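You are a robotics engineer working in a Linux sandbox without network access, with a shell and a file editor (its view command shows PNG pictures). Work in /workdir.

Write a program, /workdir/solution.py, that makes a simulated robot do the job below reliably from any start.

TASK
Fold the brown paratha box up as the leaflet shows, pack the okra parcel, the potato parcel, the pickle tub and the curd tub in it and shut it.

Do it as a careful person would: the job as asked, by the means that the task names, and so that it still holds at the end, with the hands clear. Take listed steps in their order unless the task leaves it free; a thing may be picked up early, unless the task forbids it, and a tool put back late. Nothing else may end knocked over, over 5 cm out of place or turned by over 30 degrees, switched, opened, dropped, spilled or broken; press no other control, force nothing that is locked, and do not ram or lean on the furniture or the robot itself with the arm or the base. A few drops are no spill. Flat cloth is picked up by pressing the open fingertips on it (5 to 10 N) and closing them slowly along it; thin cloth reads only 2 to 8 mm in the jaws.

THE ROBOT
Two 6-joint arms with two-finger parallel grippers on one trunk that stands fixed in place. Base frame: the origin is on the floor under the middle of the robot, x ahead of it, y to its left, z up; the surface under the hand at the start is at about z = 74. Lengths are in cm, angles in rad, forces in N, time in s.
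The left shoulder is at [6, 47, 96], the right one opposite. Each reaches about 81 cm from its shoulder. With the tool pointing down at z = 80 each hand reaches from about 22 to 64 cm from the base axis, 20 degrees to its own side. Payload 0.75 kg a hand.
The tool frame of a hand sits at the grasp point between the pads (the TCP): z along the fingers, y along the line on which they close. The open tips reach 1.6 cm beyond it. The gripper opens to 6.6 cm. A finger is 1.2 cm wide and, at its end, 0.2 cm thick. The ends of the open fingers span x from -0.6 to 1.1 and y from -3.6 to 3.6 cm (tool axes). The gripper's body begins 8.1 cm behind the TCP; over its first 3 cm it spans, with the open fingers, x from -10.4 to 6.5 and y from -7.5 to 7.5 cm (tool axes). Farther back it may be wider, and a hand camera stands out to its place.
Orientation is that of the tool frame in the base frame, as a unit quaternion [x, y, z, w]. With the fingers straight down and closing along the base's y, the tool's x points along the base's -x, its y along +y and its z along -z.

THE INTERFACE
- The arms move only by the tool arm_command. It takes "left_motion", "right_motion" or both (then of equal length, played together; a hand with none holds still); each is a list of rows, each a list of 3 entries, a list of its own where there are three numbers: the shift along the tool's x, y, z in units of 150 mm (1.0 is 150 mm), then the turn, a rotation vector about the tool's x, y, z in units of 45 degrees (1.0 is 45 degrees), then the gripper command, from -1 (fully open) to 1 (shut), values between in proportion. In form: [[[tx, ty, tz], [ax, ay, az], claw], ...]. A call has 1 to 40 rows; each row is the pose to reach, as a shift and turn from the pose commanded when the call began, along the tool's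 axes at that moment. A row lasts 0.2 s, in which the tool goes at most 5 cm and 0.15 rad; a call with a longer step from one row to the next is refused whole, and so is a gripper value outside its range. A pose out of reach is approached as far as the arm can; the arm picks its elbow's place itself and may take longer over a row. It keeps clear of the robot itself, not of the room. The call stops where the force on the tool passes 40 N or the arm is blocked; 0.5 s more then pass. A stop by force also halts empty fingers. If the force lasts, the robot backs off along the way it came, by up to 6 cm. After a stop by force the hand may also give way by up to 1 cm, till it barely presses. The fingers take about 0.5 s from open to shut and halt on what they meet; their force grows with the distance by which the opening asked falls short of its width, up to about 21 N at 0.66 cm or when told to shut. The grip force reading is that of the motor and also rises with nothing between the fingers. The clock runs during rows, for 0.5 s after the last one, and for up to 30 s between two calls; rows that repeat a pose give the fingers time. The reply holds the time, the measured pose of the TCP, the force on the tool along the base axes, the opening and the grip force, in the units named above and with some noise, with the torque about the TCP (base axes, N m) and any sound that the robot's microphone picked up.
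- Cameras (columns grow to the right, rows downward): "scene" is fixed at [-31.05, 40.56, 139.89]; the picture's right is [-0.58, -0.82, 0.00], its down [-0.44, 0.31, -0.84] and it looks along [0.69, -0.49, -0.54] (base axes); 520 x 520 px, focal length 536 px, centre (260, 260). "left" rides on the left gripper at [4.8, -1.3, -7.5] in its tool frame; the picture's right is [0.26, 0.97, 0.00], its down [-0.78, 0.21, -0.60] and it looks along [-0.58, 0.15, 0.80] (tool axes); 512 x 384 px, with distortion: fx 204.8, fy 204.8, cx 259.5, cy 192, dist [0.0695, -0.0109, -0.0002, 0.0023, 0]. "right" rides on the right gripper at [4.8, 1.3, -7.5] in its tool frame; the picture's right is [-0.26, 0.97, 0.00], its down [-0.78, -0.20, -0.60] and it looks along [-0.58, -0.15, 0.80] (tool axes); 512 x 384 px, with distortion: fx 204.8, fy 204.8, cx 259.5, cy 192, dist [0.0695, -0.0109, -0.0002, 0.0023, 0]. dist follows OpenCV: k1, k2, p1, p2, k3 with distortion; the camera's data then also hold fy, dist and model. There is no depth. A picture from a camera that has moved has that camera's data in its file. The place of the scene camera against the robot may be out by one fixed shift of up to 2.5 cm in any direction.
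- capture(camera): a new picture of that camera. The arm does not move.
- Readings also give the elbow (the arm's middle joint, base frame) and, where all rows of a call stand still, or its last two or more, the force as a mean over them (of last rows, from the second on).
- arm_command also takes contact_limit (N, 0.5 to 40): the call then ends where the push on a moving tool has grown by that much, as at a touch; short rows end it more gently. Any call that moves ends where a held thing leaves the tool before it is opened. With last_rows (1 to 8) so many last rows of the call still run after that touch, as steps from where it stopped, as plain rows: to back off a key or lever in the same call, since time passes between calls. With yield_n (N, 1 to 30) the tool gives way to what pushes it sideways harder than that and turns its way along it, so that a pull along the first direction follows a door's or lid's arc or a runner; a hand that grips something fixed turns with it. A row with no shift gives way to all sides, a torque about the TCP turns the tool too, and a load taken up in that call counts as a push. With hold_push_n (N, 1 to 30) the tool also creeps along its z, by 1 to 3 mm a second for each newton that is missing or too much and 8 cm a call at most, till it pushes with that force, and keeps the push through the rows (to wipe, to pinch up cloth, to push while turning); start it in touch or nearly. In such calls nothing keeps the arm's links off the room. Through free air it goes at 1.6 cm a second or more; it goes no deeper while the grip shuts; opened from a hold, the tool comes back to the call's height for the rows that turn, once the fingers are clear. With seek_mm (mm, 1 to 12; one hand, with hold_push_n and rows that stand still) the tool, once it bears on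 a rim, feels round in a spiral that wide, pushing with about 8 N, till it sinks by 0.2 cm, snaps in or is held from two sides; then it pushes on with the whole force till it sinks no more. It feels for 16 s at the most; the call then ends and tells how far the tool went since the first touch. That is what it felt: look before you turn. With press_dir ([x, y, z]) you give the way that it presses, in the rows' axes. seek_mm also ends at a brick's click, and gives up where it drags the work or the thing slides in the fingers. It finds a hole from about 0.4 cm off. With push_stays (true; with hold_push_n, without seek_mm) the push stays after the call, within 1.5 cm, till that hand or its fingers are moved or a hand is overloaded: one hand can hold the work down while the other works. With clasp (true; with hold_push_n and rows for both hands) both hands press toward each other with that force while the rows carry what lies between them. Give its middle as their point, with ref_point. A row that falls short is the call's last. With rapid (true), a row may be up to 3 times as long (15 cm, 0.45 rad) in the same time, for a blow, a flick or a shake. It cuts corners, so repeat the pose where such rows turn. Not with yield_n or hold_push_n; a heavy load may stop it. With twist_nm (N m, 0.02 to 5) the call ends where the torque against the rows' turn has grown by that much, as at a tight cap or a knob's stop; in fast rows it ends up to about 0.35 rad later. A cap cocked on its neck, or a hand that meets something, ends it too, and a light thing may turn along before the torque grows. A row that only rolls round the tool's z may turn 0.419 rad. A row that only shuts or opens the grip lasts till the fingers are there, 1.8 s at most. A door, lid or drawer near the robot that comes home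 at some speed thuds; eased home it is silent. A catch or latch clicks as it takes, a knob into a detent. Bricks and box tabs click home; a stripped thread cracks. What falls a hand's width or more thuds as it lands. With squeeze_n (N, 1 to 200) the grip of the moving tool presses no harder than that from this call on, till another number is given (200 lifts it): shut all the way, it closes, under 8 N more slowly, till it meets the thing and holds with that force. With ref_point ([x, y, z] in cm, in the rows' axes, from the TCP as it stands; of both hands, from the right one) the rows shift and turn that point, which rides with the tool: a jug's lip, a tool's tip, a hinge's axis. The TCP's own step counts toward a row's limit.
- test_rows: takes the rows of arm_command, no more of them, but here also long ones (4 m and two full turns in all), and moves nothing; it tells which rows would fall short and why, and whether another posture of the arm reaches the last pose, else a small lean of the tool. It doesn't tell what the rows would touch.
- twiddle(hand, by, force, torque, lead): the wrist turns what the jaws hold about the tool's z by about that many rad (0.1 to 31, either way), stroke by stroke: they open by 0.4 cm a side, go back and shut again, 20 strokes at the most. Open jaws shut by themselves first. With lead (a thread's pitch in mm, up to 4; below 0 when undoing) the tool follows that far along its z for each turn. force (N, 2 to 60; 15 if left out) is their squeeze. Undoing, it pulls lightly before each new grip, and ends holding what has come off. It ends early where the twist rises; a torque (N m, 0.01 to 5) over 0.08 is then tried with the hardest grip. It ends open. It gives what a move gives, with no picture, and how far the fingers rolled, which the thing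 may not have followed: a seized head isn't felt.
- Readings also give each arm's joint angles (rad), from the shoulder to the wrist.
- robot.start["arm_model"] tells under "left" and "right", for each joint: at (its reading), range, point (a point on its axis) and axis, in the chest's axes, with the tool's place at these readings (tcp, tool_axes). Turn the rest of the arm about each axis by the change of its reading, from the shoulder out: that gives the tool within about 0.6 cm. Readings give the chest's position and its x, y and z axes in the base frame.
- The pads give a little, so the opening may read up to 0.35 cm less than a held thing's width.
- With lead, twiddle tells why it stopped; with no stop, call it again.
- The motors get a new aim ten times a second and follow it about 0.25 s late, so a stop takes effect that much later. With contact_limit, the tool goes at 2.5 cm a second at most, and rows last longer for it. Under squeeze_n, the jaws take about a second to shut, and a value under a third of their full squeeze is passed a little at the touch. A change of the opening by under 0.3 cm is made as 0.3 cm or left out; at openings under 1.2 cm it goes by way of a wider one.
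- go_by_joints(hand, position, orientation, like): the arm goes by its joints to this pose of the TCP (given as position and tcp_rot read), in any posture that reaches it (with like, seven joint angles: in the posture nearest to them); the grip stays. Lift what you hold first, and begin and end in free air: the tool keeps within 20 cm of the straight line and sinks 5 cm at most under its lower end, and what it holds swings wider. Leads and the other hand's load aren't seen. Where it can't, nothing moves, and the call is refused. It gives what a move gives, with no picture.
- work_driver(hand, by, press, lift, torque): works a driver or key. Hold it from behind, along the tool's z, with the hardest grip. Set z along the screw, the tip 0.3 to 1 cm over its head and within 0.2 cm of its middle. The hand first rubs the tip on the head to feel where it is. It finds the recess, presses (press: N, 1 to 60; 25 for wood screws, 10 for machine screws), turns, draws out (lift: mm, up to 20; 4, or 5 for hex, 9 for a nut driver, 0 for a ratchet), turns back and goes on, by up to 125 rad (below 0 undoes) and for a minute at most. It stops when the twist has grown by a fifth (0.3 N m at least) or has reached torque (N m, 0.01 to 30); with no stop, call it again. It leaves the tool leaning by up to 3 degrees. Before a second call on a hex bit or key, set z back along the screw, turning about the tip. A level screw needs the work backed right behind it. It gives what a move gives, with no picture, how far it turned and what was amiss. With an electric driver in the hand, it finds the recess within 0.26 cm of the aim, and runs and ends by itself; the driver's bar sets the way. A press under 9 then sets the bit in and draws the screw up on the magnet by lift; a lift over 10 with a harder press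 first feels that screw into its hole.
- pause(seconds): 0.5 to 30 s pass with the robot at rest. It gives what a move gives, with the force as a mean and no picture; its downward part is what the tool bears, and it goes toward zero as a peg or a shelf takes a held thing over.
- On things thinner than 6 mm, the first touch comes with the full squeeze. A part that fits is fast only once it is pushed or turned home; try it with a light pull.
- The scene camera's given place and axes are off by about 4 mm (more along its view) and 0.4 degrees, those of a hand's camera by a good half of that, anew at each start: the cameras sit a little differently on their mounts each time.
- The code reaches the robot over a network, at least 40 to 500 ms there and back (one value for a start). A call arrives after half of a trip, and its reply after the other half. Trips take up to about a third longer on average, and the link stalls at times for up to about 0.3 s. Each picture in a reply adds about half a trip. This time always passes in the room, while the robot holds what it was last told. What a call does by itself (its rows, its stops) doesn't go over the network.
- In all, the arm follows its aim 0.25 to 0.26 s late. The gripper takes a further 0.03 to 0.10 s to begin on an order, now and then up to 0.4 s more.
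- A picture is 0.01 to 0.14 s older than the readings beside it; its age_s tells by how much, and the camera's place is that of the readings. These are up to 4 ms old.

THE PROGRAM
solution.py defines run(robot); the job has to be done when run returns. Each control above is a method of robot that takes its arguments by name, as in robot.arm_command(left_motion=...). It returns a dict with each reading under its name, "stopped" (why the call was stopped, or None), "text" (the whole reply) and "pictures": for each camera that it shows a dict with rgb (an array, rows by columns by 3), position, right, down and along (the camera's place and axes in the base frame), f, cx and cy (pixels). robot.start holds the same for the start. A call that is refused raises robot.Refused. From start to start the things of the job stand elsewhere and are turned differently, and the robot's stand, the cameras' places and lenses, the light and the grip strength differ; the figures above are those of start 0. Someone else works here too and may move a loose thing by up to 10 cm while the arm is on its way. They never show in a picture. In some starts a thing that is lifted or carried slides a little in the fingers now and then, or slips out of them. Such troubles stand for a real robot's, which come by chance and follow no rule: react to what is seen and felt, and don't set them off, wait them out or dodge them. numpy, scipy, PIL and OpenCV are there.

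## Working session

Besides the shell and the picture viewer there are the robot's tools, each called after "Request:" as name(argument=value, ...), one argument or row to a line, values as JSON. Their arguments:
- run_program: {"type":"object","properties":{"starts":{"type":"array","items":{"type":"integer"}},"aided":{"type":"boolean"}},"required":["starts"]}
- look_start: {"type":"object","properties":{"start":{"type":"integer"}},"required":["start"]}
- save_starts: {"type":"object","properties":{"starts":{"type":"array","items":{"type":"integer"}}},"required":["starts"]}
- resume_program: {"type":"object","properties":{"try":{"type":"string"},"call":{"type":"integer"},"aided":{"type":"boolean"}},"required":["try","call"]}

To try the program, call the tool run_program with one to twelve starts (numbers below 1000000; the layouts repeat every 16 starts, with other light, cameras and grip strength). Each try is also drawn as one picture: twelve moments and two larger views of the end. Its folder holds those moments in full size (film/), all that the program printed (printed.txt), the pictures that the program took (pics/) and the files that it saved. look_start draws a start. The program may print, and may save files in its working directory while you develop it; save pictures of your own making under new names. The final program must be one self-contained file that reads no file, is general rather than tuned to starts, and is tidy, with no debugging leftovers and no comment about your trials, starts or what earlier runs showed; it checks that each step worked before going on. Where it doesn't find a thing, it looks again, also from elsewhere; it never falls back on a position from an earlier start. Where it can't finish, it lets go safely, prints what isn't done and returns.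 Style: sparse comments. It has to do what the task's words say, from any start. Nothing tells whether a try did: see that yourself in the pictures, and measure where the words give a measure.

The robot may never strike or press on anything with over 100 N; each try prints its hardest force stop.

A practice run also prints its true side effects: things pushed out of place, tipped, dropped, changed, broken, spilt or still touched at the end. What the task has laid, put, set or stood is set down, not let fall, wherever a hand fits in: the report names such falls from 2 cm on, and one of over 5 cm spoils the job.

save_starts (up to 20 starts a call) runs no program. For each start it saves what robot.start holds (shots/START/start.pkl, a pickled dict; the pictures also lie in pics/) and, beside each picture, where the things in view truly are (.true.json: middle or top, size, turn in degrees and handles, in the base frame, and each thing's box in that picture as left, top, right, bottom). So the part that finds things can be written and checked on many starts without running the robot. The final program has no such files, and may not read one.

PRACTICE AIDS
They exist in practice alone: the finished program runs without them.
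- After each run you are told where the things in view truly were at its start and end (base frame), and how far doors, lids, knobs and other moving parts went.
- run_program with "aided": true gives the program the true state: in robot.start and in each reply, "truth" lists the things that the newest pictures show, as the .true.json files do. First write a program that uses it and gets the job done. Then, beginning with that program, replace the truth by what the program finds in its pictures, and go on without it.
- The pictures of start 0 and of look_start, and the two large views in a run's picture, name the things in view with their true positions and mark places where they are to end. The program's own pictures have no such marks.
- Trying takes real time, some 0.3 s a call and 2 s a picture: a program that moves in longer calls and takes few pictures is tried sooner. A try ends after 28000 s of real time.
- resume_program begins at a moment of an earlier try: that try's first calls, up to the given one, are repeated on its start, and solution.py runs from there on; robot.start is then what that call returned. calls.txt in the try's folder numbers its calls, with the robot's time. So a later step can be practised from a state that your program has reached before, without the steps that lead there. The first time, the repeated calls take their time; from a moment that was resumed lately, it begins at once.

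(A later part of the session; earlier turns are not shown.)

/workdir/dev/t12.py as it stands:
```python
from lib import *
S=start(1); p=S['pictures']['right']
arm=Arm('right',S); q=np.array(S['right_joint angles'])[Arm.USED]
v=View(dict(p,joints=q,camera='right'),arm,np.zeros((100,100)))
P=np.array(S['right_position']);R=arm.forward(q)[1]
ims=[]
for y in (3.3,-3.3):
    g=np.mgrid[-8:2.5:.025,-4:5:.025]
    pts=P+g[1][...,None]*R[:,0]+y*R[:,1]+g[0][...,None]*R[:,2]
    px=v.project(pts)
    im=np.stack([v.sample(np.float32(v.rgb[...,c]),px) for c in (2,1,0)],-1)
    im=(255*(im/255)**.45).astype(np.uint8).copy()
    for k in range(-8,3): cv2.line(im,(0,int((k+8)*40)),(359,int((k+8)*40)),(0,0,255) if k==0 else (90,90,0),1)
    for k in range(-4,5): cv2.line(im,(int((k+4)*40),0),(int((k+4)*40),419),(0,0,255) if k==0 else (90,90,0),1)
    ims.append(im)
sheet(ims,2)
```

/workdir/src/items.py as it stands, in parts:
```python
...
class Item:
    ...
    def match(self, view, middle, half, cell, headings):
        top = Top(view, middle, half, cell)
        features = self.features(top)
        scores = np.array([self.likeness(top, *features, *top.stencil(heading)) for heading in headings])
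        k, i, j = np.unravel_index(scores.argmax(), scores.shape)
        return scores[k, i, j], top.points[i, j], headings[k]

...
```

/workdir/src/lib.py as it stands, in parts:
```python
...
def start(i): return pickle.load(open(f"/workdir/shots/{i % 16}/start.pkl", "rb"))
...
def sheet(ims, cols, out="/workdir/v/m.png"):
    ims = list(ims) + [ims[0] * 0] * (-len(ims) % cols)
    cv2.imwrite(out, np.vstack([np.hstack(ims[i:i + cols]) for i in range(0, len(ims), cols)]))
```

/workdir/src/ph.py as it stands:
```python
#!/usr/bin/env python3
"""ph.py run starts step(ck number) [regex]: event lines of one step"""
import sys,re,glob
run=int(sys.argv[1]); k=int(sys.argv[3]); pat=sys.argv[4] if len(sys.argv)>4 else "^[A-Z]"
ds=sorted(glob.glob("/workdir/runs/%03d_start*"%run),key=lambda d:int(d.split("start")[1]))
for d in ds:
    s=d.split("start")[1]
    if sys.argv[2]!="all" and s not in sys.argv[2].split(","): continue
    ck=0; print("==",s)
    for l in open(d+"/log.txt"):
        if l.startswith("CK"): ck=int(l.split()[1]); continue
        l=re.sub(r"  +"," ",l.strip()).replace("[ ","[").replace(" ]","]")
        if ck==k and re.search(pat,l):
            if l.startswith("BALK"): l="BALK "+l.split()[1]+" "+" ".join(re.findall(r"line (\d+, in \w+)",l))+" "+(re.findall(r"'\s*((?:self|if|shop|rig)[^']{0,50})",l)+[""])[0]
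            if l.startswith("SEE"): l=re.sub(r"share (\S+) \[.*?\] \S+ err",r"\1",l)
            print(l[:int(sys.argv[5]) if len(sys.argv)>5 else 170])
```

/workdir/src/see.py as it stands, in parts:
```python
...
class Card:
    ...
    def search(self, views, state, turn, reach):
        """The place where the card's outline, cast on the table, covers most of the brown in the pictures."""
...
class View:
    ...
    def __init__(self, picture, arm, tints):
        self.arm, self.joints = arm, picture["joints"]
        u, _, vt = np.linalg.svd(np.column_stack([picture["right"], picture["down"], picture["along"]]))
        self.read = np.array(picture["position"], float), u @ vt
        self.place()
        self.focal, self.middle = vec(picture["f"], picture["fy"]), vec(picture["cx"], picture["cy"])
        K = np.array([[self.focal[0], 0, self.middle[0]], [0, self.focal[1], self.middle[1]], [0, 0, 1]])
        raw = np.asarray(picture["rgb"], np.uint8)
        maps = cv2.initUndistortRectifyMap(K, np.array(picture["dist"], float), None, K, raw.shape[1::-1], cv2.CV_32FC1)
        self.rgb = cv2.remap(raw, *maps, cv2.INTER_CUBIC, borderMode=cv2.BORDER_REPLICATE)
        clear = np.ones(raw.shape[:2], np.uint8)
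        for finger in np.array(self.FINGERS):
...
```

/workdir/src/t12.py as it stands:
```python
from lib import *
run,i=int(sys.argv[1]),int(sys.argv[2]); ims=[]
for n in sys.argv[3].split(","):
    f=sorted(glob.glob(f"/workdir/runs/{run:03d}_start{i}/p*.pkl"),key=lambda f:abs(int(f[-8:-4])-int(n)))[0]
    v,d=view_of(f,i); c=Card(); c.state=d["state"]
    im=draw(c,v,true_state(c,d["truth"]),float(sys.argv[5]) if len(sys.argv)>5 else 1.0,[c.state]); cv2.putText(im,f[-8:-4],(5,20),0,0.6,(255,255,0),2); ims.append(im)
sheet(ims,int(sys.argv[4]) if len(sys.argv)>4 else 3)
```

```bash
cd /workdir/src; ./lg.py 65 8 703 717 rlw | cut -c1-120; ./lg.py 65 8 738 750 rlw | cut -c1-120; echo; ./lg.py 65 0 616 628 rlw | cut -c1-120; python3 t12.py 65 4 495,507,527,546 2 1.3
```

```text
SEE 703 r share 0.99 [48.92 -7.85] -20 err [-0.18 0.05] -0.4 lbe=71/66 rlw=0/1
PLAN 703 fold the right lid wing here (0, 2) slack 2.0 room 2.6
704 r5 -11.3,-24.4,2.4 e-0.2,-0.3,0.2 F1,0,2 g6.53/0  | 49.1,-7.9 -20 
705 r1 -11.1,-23.8,2.1 e0.0,0.2,-0.0 F-2,-2,2 g6.53/0  | 49.1,-7.9 -20 
706 r1 -11.1,-24.1,2.1 e0.1,-0.1,-0.0 F1,1,-2 g6.53/0  | 49.1,-7.9 -20 
707 r1 -11.3,-24.0,2.0 e-0.1,0.0,-0.1 F1,2,-1 g6.53/0  | 49.1,-7.9 -20 
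708 r2 -11.2,-24.0,1.5 e-0.1,0.0,-0.1 F-1,-2,10 g6.51/0  | 49.1,-7.9 -20 
709 r2 -11.2,-24.0,1.5 e-0.1,0.0,-0.1 F-1,-2,20 g6.5/0  | 49.1,-7.9 -20 
710 r1 -11.2,-24.0,1.4 e-0.1,0.0,-0.2 F1,0,22 g6.48/0  | 49.1,-7.9 -20 
711 r1 -11.2,-24.0,1.4 e-0.1,0.0,-0.2 F0,-0,21 g6.48/0  | 49.1,-7.9 -20 
712 r1 -11.2,-24.0,1.4 e-0.2,0.0,-0.2 F-1,-0,18 g6.54/0  | 49.1,-7.9 -20 
713 r3 -11.0,-24.1,1.5 e0.0,-0.0,-0.2 F1,-2,19 g5.94/8  | 49.1,-7.9 -20 
TAKE 713 right lid wing rest 0 inside 1.5 depth 0.13 skew 0
714 r5 -10.6,-24.1,2.0 e0.1,-0.0,-0.2 F-2,-2,24 g5.88/8  | 49.1,-7.9 -20 rlw=14
715 r4 -9.8,-24.1,2.2 e0.5,-0.1,-0.3 F-0,-1,21 g4.84/0  | 49.1,-7.9 -20 
BEND 715 to 15
716 r14 -10.9,-24.4,15.5 e-0.2,-0.3,-0.0 F-0,0,-3 g6.51/0  | 49.2,-7.8 -20 
SEE 717 r share 0.97 [48.85 -8.08] -20 err [-0.35 -0.28] -0.5 lbe=71/66 rlw=1/0
PLAN 717 fold the right lid wing here (0, 0) slack 2.0 room 2.8
738 r4 -9.5,-26.5,2.3 e0.5,-0.1,-0.2 F0,-0,18 g5.12/0  | 49.1,-7.8 -21 
BEND 738 to 15
739 r14 -10.7,-26.6,15.6 e-0.5,-0.2,0.0 F-0,-0,-2 g6.51/0  | 49.1,-7.8 -21 
SEE 740 r share 1.00 [48.88 -7.73] -20 err [-0.22 0.07] 0.6 lbe=71/66 rlw=1/0
PLAN 740 fold the right lid wing here (0, 2) slack 2.0 room 2.5
741 r5 -10.7,-24.3,2.2 e0.1,-0.1,0.0 F-1,0,2 g6.51/0  | 49.1,-7.8 -21 
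742 r1 -10.7,-24.2,2.1 e0.0,0.0,-0.0 F1,0,1 g6.51/0  | 49.1,-7.8 -21 
743 r2 -10.8,-24.3,1.5 e-0.1,-0.0,-0.1 F-2,-2,11 g6.51/0  | 49.1,-7.8 -21 
744 r2 -10.8,-24.3,1.5 e-0.1,-0.0,-0.1 F0,-2,19 g6.5/0  | 49.1,-7.8 -21 
745 r1 -10.8,-24.3,1.4 e-0.1,-0.0,-0.2 F-1,1,18 g6.48/0  | 49.1,-7.8 -21 
746 r1 -10.8,-24.3,1.4 e-0.1,-0.1,-0.2 F0,1,15 g6.54/1  | 49.1,-7.8 -21 
747 r3 -10.5,-24.3,1.5 e0.0,-0.1,-0.2 F0,-1,18 g6.06/7  | 49.0,-7.8 -21 
TAKE 747 right lid wing rest 0 inside 1.6 depth 0.16 skew 0
748 r5 -10.2,-24.3,1.9 e0.1,-0.1,-0.2 F-2,-1,23 g6.0/8  | 49.0,-7.8 -21 rlw=14
749 r4 -9.4,-24.3,2.2 e0.5,-0.1,-0.3 F0,-1,18 g4.96/0  | 49.0,-7.8 -21 
BEND 749 to 15
750 r14 -10.7,-24.3,15.5 e-0.5,-0.1,-0.1 F-0,0,-3 g6.54/0  | 49.1,-7.8 -21 

616 r5 -10.3,-25.9,2.1 e0.3,0.1,-0.1 F1,1,2 g6.54/0  | 40.8,-3.7 -4 
617 r1 -10.7,-26.1,2.0 e-0.0,-0.1,-0.1 F3,2,-4 g6.54/0  | 40.8,-3.7 -4 
618 r1 -10.9,-26.1,2.0 e-0.3,-0.1,-0.1 F3,1,-4 g6.54/0  | 40.8,-3.7 -4 
619 r1 -10.6,-25.9,2.1 e0.0,0.1,-0.0 F0,-1,-3 g6.54/0  | 40.8,-3.7 -4 
620 r2 -10.5,-25.7,1.7 e0.1,0.3,0.1 F-1,-1,2 g6.54/0  | 40.8,-3.7 -4 
621 r2 -10.5,-25.8,1.5 e0.0,0.2,-0.1 F-1,-1,10 g6.54/0  | 40.8,-3.7 -4 
622 r1 -10.6,-25.8,1.5 e0.0,0.2,-0.2 F1,-0,10 g6.46/0  | 40.8,-3.7 -4 
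623 r1 -10.6,-25.9,1.4 e-0.1,0.1,-0.2 F-0,-0,7 g6.59/1  | 40.8,-3.7 -4 
624 r3 -10.5,-25.9,1.5 e-0.1,0.1,-0.2 F0,-1,14 g6.13/8  | 40.7,-3.7 -4 rlw=1
TAKE 624 right lid wing rest 0 inside 1.7 depth 0.15 skew 0
625 r5 -10.1,-25.9,2.0 e0.0,0.1,-0.2 F-5,-0,21 g6.06/9  | 40.7,-3.7 -4 rlw=14
626 r4 -9.7,-26.0,2.3 e0.1,0.0,-0.2 F-4,-2,22 g5.95/9  | 40.7,-3.7 -4 rlw=26
627 r4 -9.3,-25.9,2.7 e0.1,0.0,-0.2 F-3,-1,24 g5.78/8  | 40.7,-3.7 -4 rlw=38
628 r4 -8.8,-26.0,2.9 e0.0,0.0,-0.2 F-5,-2,27 g5.46/9  | 40.7,-3.7 -4 rlw=50
BEND 628 to 51
```

View /workdir/v/m.png

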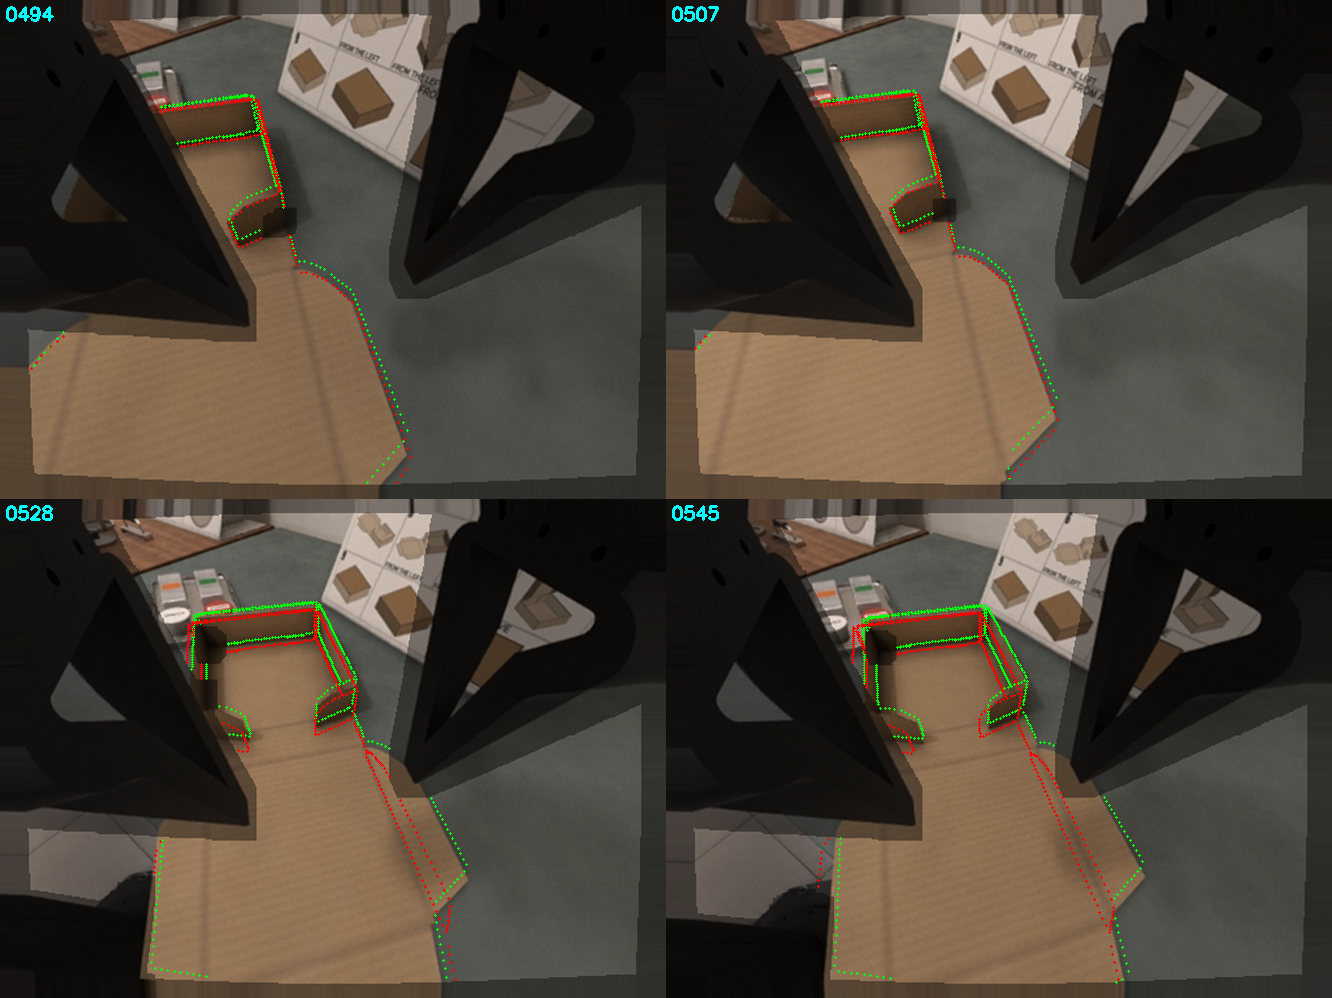

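```bash
cd /workdir/src; cat > f6.py <<'EOF'
import sys,re,glob,math,numpy as np,collections
num=lambda s:np.array([float(v) for v in re.findall(r"-?\d+\.?\d*(?:e-?\d+)?",s)])
rows=[]
for run in sys.argv[1].split(","):
  for d in sorted(glob.glob("/workdir/runs/%03d_start*"%int(run))):
    L=open(d+"/log.txt").read().split("\n")
    for i,l in enumerate(L):
        m=re.match(r"TAKE (\d+) (.*) rest 0 inside (\S+) depth (\S+) skew (\S+)",l)
        if not m: continue
        sh="".join(w[0] for w in m[2].split()); ang=lambda l:float((re.findall(r" %s=(-?\d+)(?: |$)"%sh,l)+["0"])[0])
        peak=0;n=0
        for j in range(i+1,len(L)):
            if L[j][:1].isdigit(): peak=max(peak,ang(L[j])); n+=1
            if re.match("SEE|BALK|TAKE|CK",L[j]): break
        g=re.search(r"err \[(.*?)\] \[(.*?)\] F \[(.*?)\] gap (\S+) (\S+)",L[i-1]); g0=re.search(r"F \[(.*?)\] gap (\S+) (\S+)",L[i-2])
        k=0
        while re.match(r"\d+ t\S+ \w 1 ",L[i-2-k]): k+=1
        rows.append((d[-2:].strip("t"),sh,int(m[5]),float(m[3]),float(m[4]),k,num(g[3])[2],num(g0[1])[2],float(g[4]),float(g[5]),peak))
def by(name,f):
    G=collections.defaultdict(list)
    for r in rows: G[f(r)].append(r[-1])
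    print(name," ".join("%s:%d/%d/%d"%(k,sum(p<5 for p in v),sum(5<=p<20 for p in v),sum(p>=20 for p in v)) for k,v in sorted(G.items())))
by("start",lambda r:int(r[0])); by("flap",lambda r:r[1]); by("skew",lambda r:abs(r[2])); by("inside",lambda r:round(r[3]/0.3)*3); by("depth",lambda r:round(r[4]*20)*5); by("steps",lambda r:r[5]); by("F",lambda r:round(r[6]/4)*4); by("F0",lambda r:round(r[7]/4)*4); by("sq",lambda r:round(r[9]/2)*2); by("gap",lambda r:round(r[8]*5)*2)
EOF
python3 f6.py 64,65
```

```text
start 0:1/1/7 1:1/1/5 2:3/6/7 3:21/4/4 4:3/2/4 5:4/1/7 6:0/0/5 7:2/3/7 8:7/6/6 10:3/0/7 11:1/0/5 13:2/4/7
flap fw:9/0/10 iw:11/0/11 lf:7/1/8 llw:6/8/11 ls:1/4/12 rlw:6/7/7 rs:8/8/12
skew 0:34/15/50 10:11/10/11 20:3/3/10
inside -18:1/0/0 -15:1/0/0 -12:4/0/0 -9:2/0/0 -6:1/0/0 3:0/0/1 6:7/0/9 9:10/10/16 12:8/2/19 15:5/10/11 18:6/6/14 21:3/0/1
depth -10:6/0/0 -5:3/0/0 0:4/0/2 5:3/3/6 10:11/7/15 15:11/10/13 20:7/1/12 25:2/6/7 30:1/1/10 35:0/0/4 40:0/0/2
steps 1:1/3/9 2:22/8/27 3:13/13/20 4:11/2/15 5:0/2/0 6:1/0/0
F 4:1/0/0 8:7/8/5 12:19/2/21 16:14/10/31 20:7/6/11 24:0/1/3 28:0/1/0
F0 4:0/1/1 8:5/6/6 12:15/5/28 16:20/10/31 20:5/6/5 24:2/0/0 28:1/0/0
sq 0:5/0/0 2:9/0/0 4:3/1/1 6:7/5/20 8:19/18/34 10:5/4/16
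gap 40:1/0/0 42:1/0/0 44:1/0/0 46:4/0/0 48:1/0/0 52:1/0/0 56:1/0/0 58:9/1/1 60:14/13/21 62:7/11/30 64:8/3/19
```

```bash
cd /workdir/src; ./ph.py 65 0,4,8 7 "SEE|BALK|FAIL" 130; ./ph.py 65 0,4,8 8 "SEE|BALK|FAIL" 130;  ./lg.py 65 0 700 720 bw,l,lf,lbe,rbe | cut -c1-130
```

```text
== 0
SEE 668 r 1.00 [0.11 0.08] 0.4 lf=67/61
SEE 674 r 0.99 [0.19 0.2] 0.4 lf=67/61 lbe=66/63 rbe=69/68
SEE 685 r 1.00 [0.22 0.04] 0.3 lf=67/61 lbe=91/88 rbe=90/87
== 4
SEE 654 r 0.99 [-0.74 -0.81] -0.7 llw=59/1
SEE 667 r 0.82 [-0.58 -0.72] -0.5 llw=59/1 rs=90/89
SEE 675 r 0.81 [-0.52 -0.63] -0.5 lbe=72/73 llw=60/1 rbe=69/69
SEE 688 r 0.81 [-0.71 -0.7] -0.3 wt=90/84 lbe=88/86 llw=60/1 rbe=88/85
== 8
SEE 818 r 0.99 [-0.11 -0.1] -0.7
SEE 826 r 1.00 [-0.11 0.07] -0.3 lbe=68/66 rbe=69/69
SEE 843 r 0.97 [-0.18 -0.03] -0.1 wt=90/81 iw=90/98 lbe=90/74 rbe=94/90
== 0
SEE 687 r 1.00 [0.14 0.04] 0.4 lf=67/61
SEE 699 r 0.99 [0.22 0.05] 0.5 lf=67/61 rs=90/90
SEE 706 r 0.98 [0.24 0.16] 0.3 bw=-1/0 l=2/-0 lf=69/61
SEE 720 r 0.97 [0.25 0.13] 0.0 bw=21/19 l=-1/1 lf=65/62
== 4
SEE 690 r 1.00 [-0.66 -0.66] -0.5 wt=90/84 llw=60/1
SEE 699 r 0.85 [-0.43 -0.58] -0.5 wt=90/84 ls=90/90 llw=60/1
SEE 705 r 0.87 [-0.54 -0.49] -0.5 wt=90/84 iw=90/96 bw=-0/0 l=0/0 lf=1/1 llw=60/1
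SEE 720 r 0.69 [-0.45 -0.59] -0.8 wt=90/83 iw=90/96 bw=-2/-0 l=-0/0 lf=78/1 llw=60/1
SEE 722 r 0.91 [-0.6 -0.51] -0.5 wt=90/83 iw=90/96 bw=-1/-0 l=0/0 lf=80/1 llw=60/1
SEE 724 r 0.63 [-0.52 -0.58] -0.7 wt=90/83 iw=90/96 lf=80/1 llw=60/1
SEE 726 r 0.92 [-0.63 -0.54] -0.5 wt=90/83 iw=90/96 lf=80/1 llw=60/1
SEE 728 r 0.62 [-0.48 -0.6] -0.8 wt=90/83 iw=90/96 lf=80/1 llw=60/1
SEE 730 r 0.91 [-0.6 -0.48] -0.5 wt=90/83 iw=90/96 lf=80/1 llw=60/1
SEE 732 r 0.61 [-0.51 -0.6] -0.7 wt=90/83 iw=90/96 lf=80/1 llw=61/1
SEE 734 r 0.91 [-0.57 -0.52] -0.5 wt=90/83 iw=90/96 lf=80/1 llw=61/1
SEE 742 r 0.66 [-0.37 -0.62] -0.7 wt=90/83 iw=90/98 bw=-2/-0 l=1/0 lf=82/1 llw=61/1
FAIL 752 back_wall Trouble('time is up')
BALK 752 1901, in _ if shop.rig.reading["time"] > SPY.until: SPY.until =
== 8
SEE 845 r 0.99 [-0.22 -0.1] 0.3 wt=90/81 iw=90/98 lbe=90/74
SEE 856 r 0.96 [-0.02 -0.09] -0.1 wt=90/81 iw=90/98 lbe=89/74 rs=90/90
SEE 867 r 0.96 [-0.03 -0.05] -0.2 wt=90/81 iw=90/99 bw=-2/-0 l=2/0 lf=68/66 lbe=89/74
SEE 882 r 0.91 [0.11 -0.08] -0.3 fw=90/83 wt=90/46 iw=90/70 bw=15/-2 l=2/26 lf=60/57 lbe=89/74
700 l15 -2.5,10.2,12.8 e-0.3,0.5,0.0 F1,9,-0 g2.19/0  | 35.8,-14.2 15 lbe=88 rbe=87
701 l2 -2.4,9.8,8.9 e-0.2,0.1,0.1 F-1,-1,1 g2.19/0  | 35.8,-14.2 15 lbe=88 rbe=87
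702 l1 -2.1,9.6,8.8 e0.1,-0.1,-0.0 F-1,10,0 g2.19/0  | 35.8,-14.2 15 lbe=88 rbe=87
703 l2 -2.0,9.7,4.2 e0.2,0.0,-0.0 F0,-2,1 g2.19/0  | 35.8,-14.2 15 lbe=88 rbe=87
704 l1 -2.3,9.7,4.1 e-0.1,-0.0,-0.1 F0,-3,-0 g2.19/0  | 35.8,-14.2 15 lbe=88 rbe=87
705 l3 -2.3,9.8,4.1 e-0.2,0.0,-0.2 F1,-5,-0 g0.56/21  | 35.8,-14.3 15 lbe=88 rbe=87
SEE 706 r share 0.98 [ 36.04 -14.14] 15 err [0.24 0.16] 0.3 bw=-1/0 l=2/-0 lf=69/61
707 r8 0.8,-39.5,11.6 e-0.2,0.6,-0.3 F-5,2,-0 g3.01/0  | 35.7,-14.3 15 lf=61
708 r5 0.9,-35.3,3.7 e-0.1,0.9,-0.1 F1,-2,2 g3.01/0  | 35.7,-14.3 15 lf=61
709 r1 0.9,-36.4,3.8 e-0.1,-0.3,-0.1 F-3,2,1 g3.01/0  | 35.7,-14.3 15 lf=61
710 r1 1.0,-36.0,3.8 e0.1,0.1,-0.0 F4,-1,-1 g3.01/0  | 35.7,-14.3 15 lf=61
711 r3 1.0,-36.1,3.8 e0.0,0.1,-0.0 F1,-2,-1 g0.11/21  | 35.7,-14.3 15 lf=64
712 r21 0.7,-1.6,26.7 e-0.1,-0.0,0.2 F-5,-7,-1 g0.1/21  | 35.7,-14.3 15 l=14 lf=31
713 r14 0.9,-30.7,16.3 e0.0,0.0,0.2 F-0,-1,3 g0.1/21  | 35.7,-14.3 15 l=3 lf=63
714 r3 0.9,-30.6,16.2 e-0.0,0.2,0.0 F1,-0,2 g3.01/0  | 35.7,-14.3 15 l=1 lf=62
715 r2 0.6,-30.2,22.1 e-0.3,0.3,0.0 F1,-0,-3 g3.01/0  | 35.7,-14.3 15 l=1 lf=62
716 l3 -2.3,9.8,4.1 e-0.2,0.0,-0.1 F1,-4,-0 g2.26/0  | 35.7,-14.3 15 l=1 lf=62
717 l3 -2.4,9.9,11.4 e-0.3,0.1,-0.9 F-0,-1,-4 g2.26/0  | 35.7,-14.3 15 l=1 lf=62
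718 l16 8.2,51.6,27.9 e0.2,-0.4,-0.1 F2,-2,1 g6.5/0  | 35.7,-14.3 15 bw=19 lbe=88 l=1 lf=62 rbe=87
719 r5 -4.4,-13.9,18.7 e-0.3,0.0,0.2 F5,1,-0 g6.5/0  | 35.7,-14.3 15 bw=19 lbe=88 l=1 lf=62 rbe=87
SEE 720 r share 0.97 [ 35.95 -14.17] 15 err [0.25 0.13] 0.0 bw=21/19 l=-1/1 lf=65/62
PLAN 720 pack the box here (0,) slack 1.9 room 5.6 -> [ 34. -32. 8.02] (0, 0, 1)
```

```bash
cd /workdir/src; ./lg.py 65 0 874 883 bw,l,lf,lbe,rbe,llw,rlw | cut -c1-150; grep FAIL ../runs/065_start0/log.txt; ./ph.py 65 8 10 "SEE|BALK|FAIL" 130; python3 t12.py 65 0 874,881,883 3
```

```text
ITEM 874 curd tub True 0.65 [29.0, -27.0, 75.6] err [0.3 0.3 0. ]
PLAN 874 shut the lid with its flaps inside here (0,) slack 2.0 room 4.4
875 r12 -4.4,-3.9,19.7 e-0.3,0.2,0.1 F4,1,0 g6.54/0  | 33.3,-31.9 7 bw=18 lbe=88
SEE 876 r share 0.97 [ 33.69 -31.74] 7 err [0.39 0.16] 0.4
877 r13 1.9,-39.4,17.3 e0.8,1.1,0.3 F1,-2,-0 g1.74/0 the right forearm leant on something, up | 33.3,-31.9 7 bw=18 lbe=88 llw=95 lf=62 rbe=87 rlw=96
BALK 877 [' File "solution.py", line 1554, in do', ' shop.fly("right", *entry[0])', ' ~~~~~~~~^^^^^^^^^^^^^^^^^^^^', ' File "solution.py", line 924, i
PLAN 877 shut the lid with its flaps inside here (0,) slack 2.0 room 4.3
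878 r13 -4.3,-4.2,19.3 e-0.2,-0.3,-0.2 F4,1,0 g6.56/0  | 33.3,-31.9 7 bw=18 lbe=88 rbe=87 rlw=96
SEE 879 r share 0.99 [ 33.7 -31.71] 7 err [0.4 0.19] 0.3
880 r13 1.5,-39.6,18.3 e0.5,0.9,1.3 F4,-5,-0 g2.06/0 the right forearm leant on something, up | 33.3,-31.9 7 bw=18 lbe=88 llw=95 lf=62 rbe=87 rlw=96
BALK 880 [' File "solution.py", line 1554, in do', ' shop.fly("right", *entry[0])', ' ~~~~~~~~^^^^^^^^^^^^^^^^^^^^', ' File "solution.py", line 924, i
PLAN 880 shut the lid with its flaps inside here (0,) slack 2.0 room 4.3
881 r12 -4.1,-4.0,19.4 e0.1,-0.1,-0.2 F3,1,1 g6.46/0  | 33.3,-31.9 7 bw=18 lbe=88 rbe=87 rlw=96
SEE 882 r share 0.97 [ 33.68 -31.68] 7 err [0.38 0.22] 0.4
883 r13 1.7,-39.8,18.3 e0.6,0.6,1.3 F0,0,0 g1.66/0 the right forearm leant on something, up | 33.3,-31.9 7 bw=18 lbe=88 llw=95 lf=62 rbe=87 rlw=96
BALK 883 [' File "solution.py", line 1554, in do', ' shop.fly("right", *entry[0])', ' ~~~~~~~~^^^^^^^^^^^^^^^^^^^^', ' File "solution.py", line 924, i
FAIL 883 shut Trouble('could not shut the lid with its flaps inside')
BALK 883 [' File "solution.py", line 1798, in shut', ' self.shop.carry_out(Shut(self.shop))', ' ~~~~~~~~~~~~~~~~~~~^^^^^^^^^^^^^^^^^', ' File "solutio
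FAIL 883 shut Trouble('could not shut the lid with its flaps inside')
== 8
SEE 1073 r 0.83 [-0.08 0.1] -0.6 fw=90/35 wt=90/44 iw=90/76 bw=15/-0 l=3/25 lfe=90/83 lbe=89/74
SEE 1080 l 0.41 [3.52 -19.29] 3.2 fw=90/35 wt=90/44 iw=90/75 bw=88/18 l=51/90 lf=27/61 lfe=90/83 lbe=89/118
BALK 1080 998, in carry_out 1562, in do 
SEE 1085 r 0.66 [3.47 -20.33] 3.1 fw=90/37 wt=90/44 iw=90/74 bw=91/1 l=105/38 lf=27/61 lfe=90/82 lbe=89/74
SEE 1087 r 0.64 [2.28 -19.87] -4.4 fw=90/37 wt=90/44 iw=90/74 bw=90/1 l=101/38 lf=27/61 lfe=90/82 lbe=89/74
SEE 1089 r 0.44 [6.66 -19.5] 14.0 fw=90/37 wt=90/44 iw=90/74 bw=90/1 l=100/38 lf=27/61 lfe=90/82 lbe=89/74
SEE 1091 r 0.63 [2.1 -19.31] -0.3 fw=90/37 wt=90/44 iw=90/74 bw=90/1 l=100/38 lf=27/61 lfe=90/82 lbe=89/74
SEE 1101 r 0.39 [1.42 -19.05] -4.7 fw=90/37 wt=90/44 iw=90/74 bw=90/0 l=101/17 lf=27/60 ls=90/86 lfe=90/82 lbe=89/74
SEE 1103 r 0.35 [3.9 -23.73] 17.8 fw=90/37 wt=90/44 iw=90/74 bw=90/0 l=100/17 lf=27/60 ls=90/86 lfe=90/82 lbe=89/74
SEE 1105 r 0.63 [3.07 -24.1] -0.0 fw=90/37 wt=90/44 iw=90/74 bw=89/0 l=100/17 lf=27/60 ls=90/86 lfe=90/82 lbe=89/74
SEE 1107 r 0.55 [1.64 -23.55] 3.1 fw=90/37 wt=90/44 iw=90/74 bw=90/0 l=100/17 lf=27/60 lfe=90/82 lbe=89/74
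SEE 1109 r 0.55 [2.1 -24.75] 0.4 fw=90/37 wt=90/44 iw=90/74 bw=90/0 l=101/17 lf=27/60 lfe=90/82 lbe=89/74
SEE 1111 r 0.46 [3.24 -21.8] 1.1 fw=90/37 wt=90/44 iw=90/74 bw=89/0 l=99/17 lf=27/60 lfe=90/82 lbe=89/74
SEE 1113 r 0.55 [1.44 -23.13] 1.9 fw=90/37 wt=90/44 iw=90/74 bw=89/0 l=100/17 lf=27/60 lfe=90/82 lbe=89/74
FAIL 1113 shut Trouble('the box was lost from sight')
BALK 1113 966, in hover 941, in watch self.watch(hand)
```

View /workdir/v/m.png

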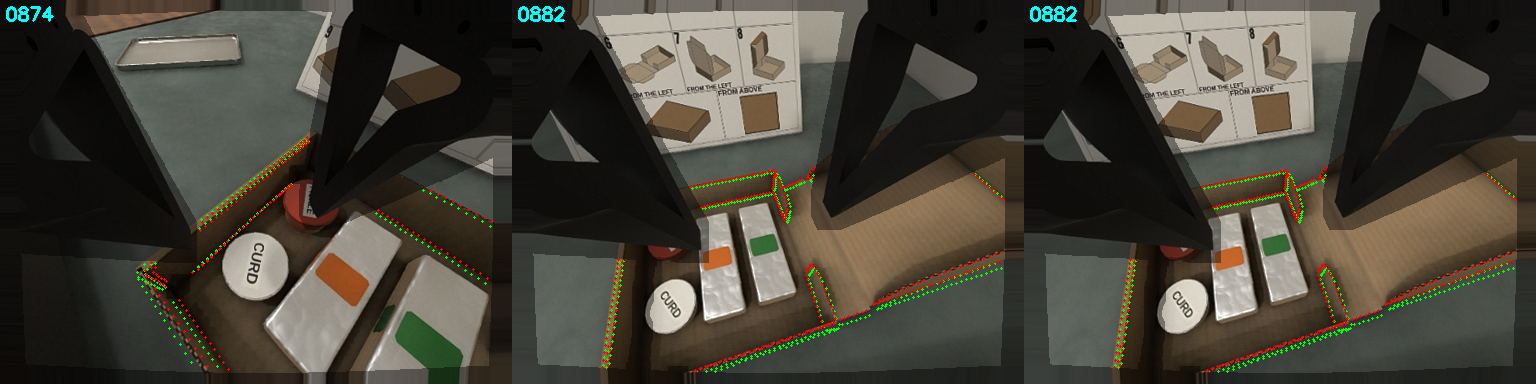

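```bash
cd /workdir/runs/065_start0; ls film pics | head -30; cat printed.txt | head; grep -h "leant" ../06[345]*/log.txt | cut -c1-200 | head; python3 - <<'EOF'
import cv2,numpy as np,glob
fs=sorted(glob.glob("/workdir/runs/065_start0/film/*"))
ims=[cv2.resize(cv2.imread(f),(640,int(640*cv2.imread(f).shape[0]/cv2.imread(f).shape[1]))) for f in fs[-3:]]
h=max(i.shape[0] for i in ims)
cv2.imwrite("/workdir/v/m.png",np.hstack([cv2.copyMakeBorder(i,0,h-i.shape[0],0,0,0) for i in ims]))
EOF
```

```text
film:
00_0s.png
01_44s.png
02_97s.png
03_140s.png
04_222s.png
05_306s.png
06_470s.png
07_643s.png
08_794s.png
09_928s.png
10_1143s.png
11_1328s.png

pics:
000_left.json
000_left.png
000_right.json
000_right.png
000_scene.json
000_scene.png
001_right.json
001_right.png
002_left.json
002_left.png
005_right.json
005_right.png
008_right.json
008_right.png
011_right.json
877 t1315.1 r 13 at [ 39.99 -70.75  91.28] err [0.69 1.24 0.28] [ 0.7 -0.1  1.5] F [ 1.7 -1.9 -0.1] gap 1.74 0.0 the right forearm leant on something, up to 24 N stopped in row 13 (right hand): the ar
880 t1321.9 r 13 at [ 39.66 -71.04  92.28] err [0.37 0.93 1.28] [-0.5  1.2  0.9] F [ 4.1 -4.5 -0.4] gap 2.06 0.2 the right forearm leant on something, up to 47 N stopped in row 13 (right hand): the ar
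883 t1328.4 r 13 at [ 39.82 -71.21  92.34] err [0.48 0.71 1.34] [-1.3  0.9  0.4] F [0.  0.  0.1] gap 1.66 0.0 the right forearm leant on something, up to 41 N stopped in row 13 (right hand): the arm w
```

View /workdir/v/m.png

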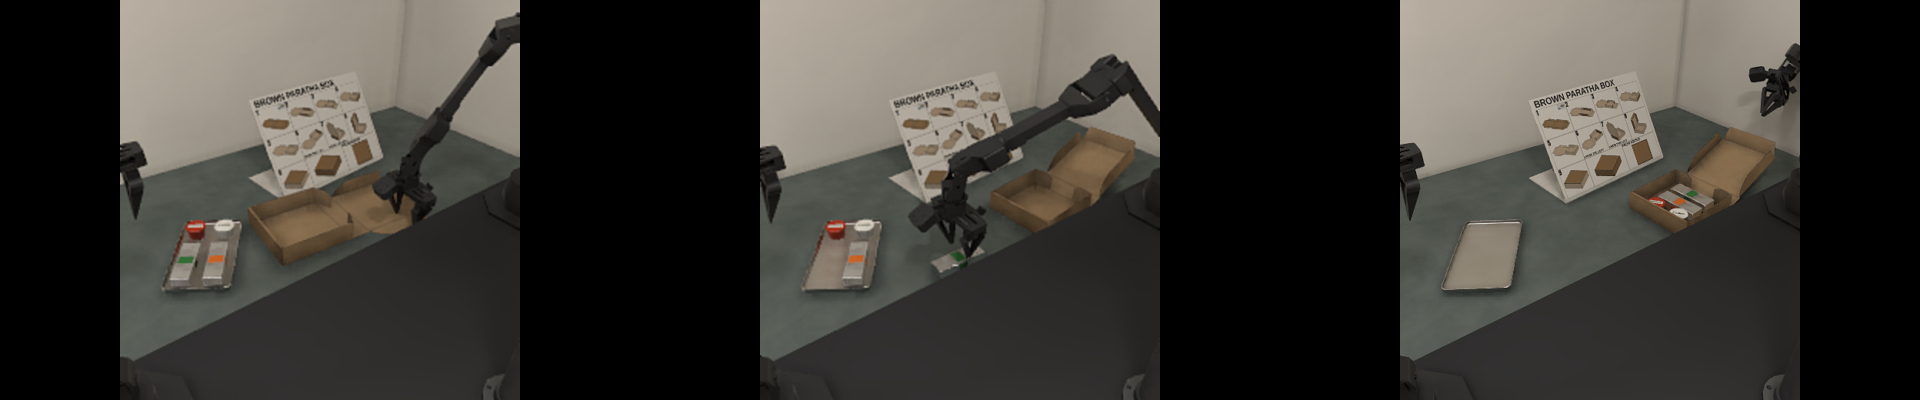

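```bash
cd /workdir/src; cat > t14.py <<'EOF'
from lib import *
ims=[]
for i in range(16):
    s=start(i); pic=s["pictures"]["scene"]; p=np.array(pic["position"]); R=np.column_stack([pic["right"],pic["down"],pic["along"]])
    g=np.mgrid[110:10:-0.5,20:-130:-0.5,74:75].transpose(1,2,3,0)[:,:,0]; q=(g-p)@R; uv=(q[...,:2]/q[...,2:]*pic["f"]+(pic["cx"],pic["cy"])).astype(np.float32)
    im=cv2.remap(np.ascontiguousarray(np.asarray(pic["rgb"],np.uint8)[:,:,::-1]),uv[...,0],uv[...,1],cv2.INTER_LINEAR)
    for y in (-60,-80,-100): cv2.line(im,(2*(20-y),0),(2*(20-y),200),(0,255,255),1)
    cv2.putText(im,str(i),(5,20),0,0.6,(255,0,0),2); ims.append(im)
sheet(ims,4)
EOF
python3 t14.py
```

```text
(no output)
```

View /workdir/v/m.png

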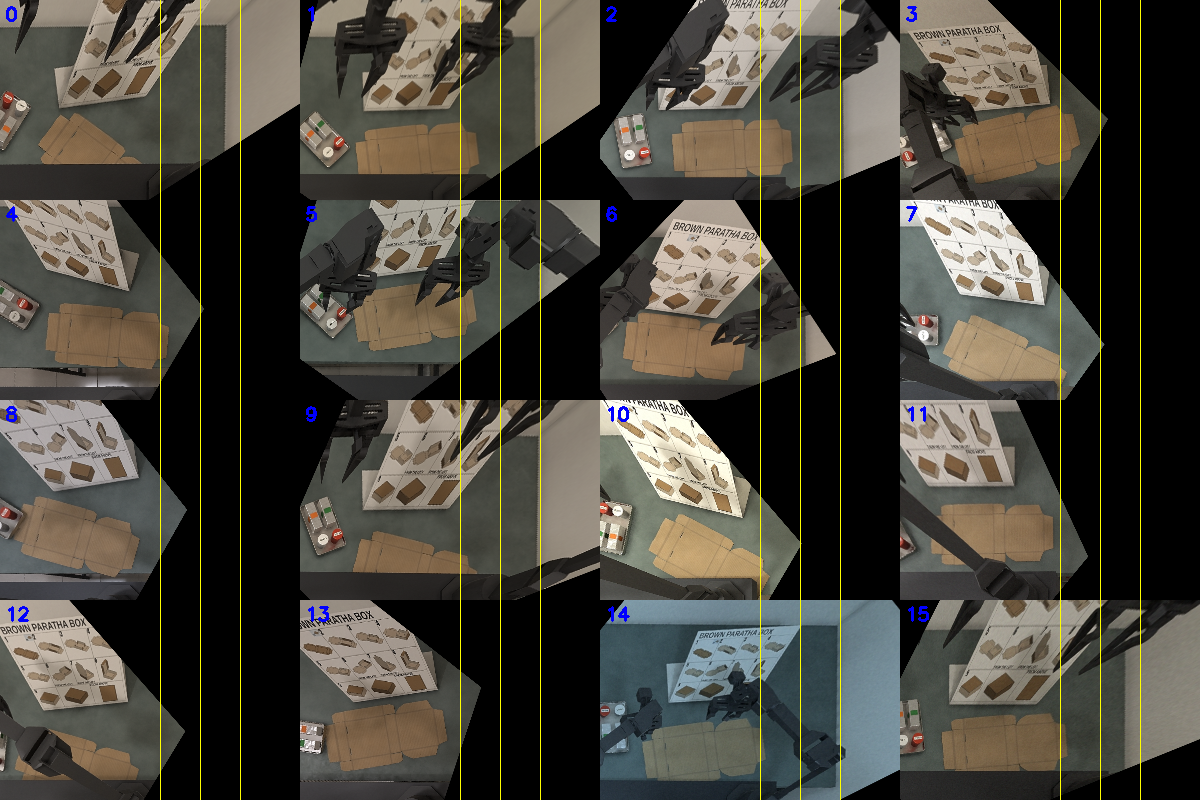

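```bash
cd /workdir/src; for s in 0 2 4 5 6 7 8 10 11 13; do for n in $(grep "heard" ../runs/065_start$s/log.txt | cut -d' ' -f1); do echo -n "$s: "; ./lg.py 65 $s $n $n fw,wt,iw,ls,rs,lfe,rfe | grep -v "^[A-Z]" | cut -c1-150; done; done; ./lg.py 65 8 556 574 fw,wt,iw,lfe,rfe,ls,rs | cut -c1-140
```

```text
0: 451 r2 7.8,9.4,6.5 e-0.2,-0.1,-0.3 F3,6,2 g0.0/0 heard: click, click STOP2:force | 36.4,-15.4 -28 1 fw=90 iw=89 lfe=90 ls=89 rfe=90 rs=89 wt=91
4: 461 r2 7.5,8.8,6.3 e-0.4,-0.2,-0.5 F5,10,37 g0.0/24 heard: click, click  | 37.0,-16.6 -31 fw=90 iw=92 lfe=90 ls=89 rfe=90 rs=89 wt=88
7: 788 r10 -1.4,-19.0,24.2 e0.1,-0.4,0.2 F-7,-4,-3 g6.52/0 heard: thud  | 46.4,-87.5 -90 iw=75 ls=78 rs=81
8: 568 r2 7.2,8.8,6.7 e-0.1,-0.1,-0.1 F-2,-3,0 g0.0/0 heard: click, click STOP2:force | 38.1,-18.9 -32 fw=90 iw=92 lfe=90 ls=89 rfe=90 rs=89 wt=89
11: 455 r2 8.0,9.4,6.3 e0.2,0.1,-0.5 F7,11,34 g0.0/16 heard: click, click  | 37.2,-16.7 -28 fw=90 iw=93 lfe=90 ls=89 rfe=90 rs=89 wt=88
556 l1 -1.8,9.9,3.7 e-0.2,0.3,-0.7 F-7,3,3 g1.88/1  | 37.3,-19.1 -33 fw=90 iw=120 lfe=90 ls=88 rfe=90 rs=88 wt=46
557 l3 -1.8,9.8,3.6 e-0.2,0.0,-0.7 F-6,1,2 g0.94/1  | 37.3,-19.0 -33 fw=90 iw=124 lfe=90 ls=88 rfe=90 rs=88 wt=51
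558 l1 -1.6,9.7,3.6 e-0.2,0.1,-0.7 F5,-2,2 g0.53/24 STOP1:held | 37.5,-18.7 -32 fw=90 iw=126 lfe=90 ls=88 rfe=90 rs=88 wt=53
559 l1 -1.7,9.8,3.5 e-0.2,0.1,-0.7 F-3,-0,7 g0.53/24  | 37.5,-18.8 -32 fw=90 iw=126 lfe=90 ls=88 rfe=90 rs=88 wt=54
560 l3 -1.7,9.7,3.5 e0.3,0.2,0.8 F-9,4,6 g0.57/8  | 38.0,-18.9 -32 fw=90 iw=125 lfe=90 ls=88 rfe=90 rs=88 wt=54
561 r11 7.1,10.2,9.9 e-0.3,1.3,2.1 F-2,-3,1 g0.0/25  | 38.0,-18.9 -32 fw=90 iw=125 lfe=90 ls=88 rfe=90 rs=88 wt=55
562 r1 7.0,9.2,8.3 e-0.4,0.3,0.5 F-1,0,1 g0.0/25  | 38.0,-18.9 -32 fw=90 iw=125 lfe=90 ls=88 rfe=90 rs=88 wt=55
563 r1 7.5,8.9,7.8 e0.1,-0.0,0.0 F-5,-7,1 g0.0/25  | 38.0,-18.9 -32 fw=90 iw=125 lfe=90 ls=88 rfe=90 rs=88 wt=55
564 r2 7.6,9.0,6.7 e0.2,0.0,-0.1 F-0,2,8 g0.0/25  | 38.0,-18.9 -32 1 fw=90 iw=125 lfe=90 ls=88 rfe=90 rs=88 wt=55
565 r2 7.6,9.0,6.7 e0.2,0.0,-0.1 F0,1,16 g0.0/25  | 38.0,-18.9 -32 fw=90 iw=124 lfe=90 ls=88 rfe=90 rs=88 wt=55
566 r2 7.6,8.9,6.6 e0.2,-0.0,-0.2 F1,1,23 g0.0/24  | 38.0,-18.9 -32 fw=90 iw=115 lfe=90 ls=88 rfe=90 rs=88 wt=65
567 r2 7.6,8.8,6.5 e0.2,-0.1,-0.4 F2,3,28 g0.0/25  | 38.0,-18.9 -32 fw=90 iw=98 lfe=90 ls=89 rfe=90 rs=89 wt=82
568 r2 7.2,8.8,6.7 e-0.1,-0.1,-0.1 F-2,-3,0 g0.0/0 heard: click, click STOP2:force | 38.1,-18.9 -32 fw=90 iw=92 lfe=90 ls=89 rfe=90 rs=89 wt
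569 r2 7.4,8.6,9.5 e0.2,-0.3,-0.8 F2,2,-3 g0.0/0  | 38.1,-18.9 -32 fw=90 iw=92 lfe=90 ls=89 rfe=90 rs=89 wt=89
570 l3 -1.6,9.7,3.3 e0.4,0.3,0.5 F-0,1,0 g3.0/0  | 38.1,-18.9 -32 fw=90 iw=92 lfe=90 ls=89 rfe=90 rs=89 wt=87
571 l3 -2.0,10.5,12.6 e0.0,0.7,-0.2 F9,-5,-1 g3.0/0  | 38.1,-18.9 -32 fw=90 iw=92 lfe=90 ls=89 rfe=90 rs=89 wt=87
572 l15 -37.5,44.6,27.8 e-0.5,0.6,-0.2 F3,1,0 g6.5/0  | 38.1,-18.9 -32 fw=90 iw=92 lfe=90 ls=89 rfe=90 rs=89 wt=87
573 r8 1.1,-8.0,16.4 e0.1,0.0,-0.2 F1,3,-1 g6.5/0  | 38.1,-18.9 -32 fw=90 iw=92 lfe=90 ls=89 rs=89 wt=87
SEE 574 r share 0.90 [ 37.9 -19. ] -32 err [-0.2 -0.1] -0.2 fw=90/90 lbe=74/66
PLAN 574 fold the left lid wing here (20, 2) slack -0.9 room 6.0 -> [ 46. -8. -32.09] (0, 0, -1)
```

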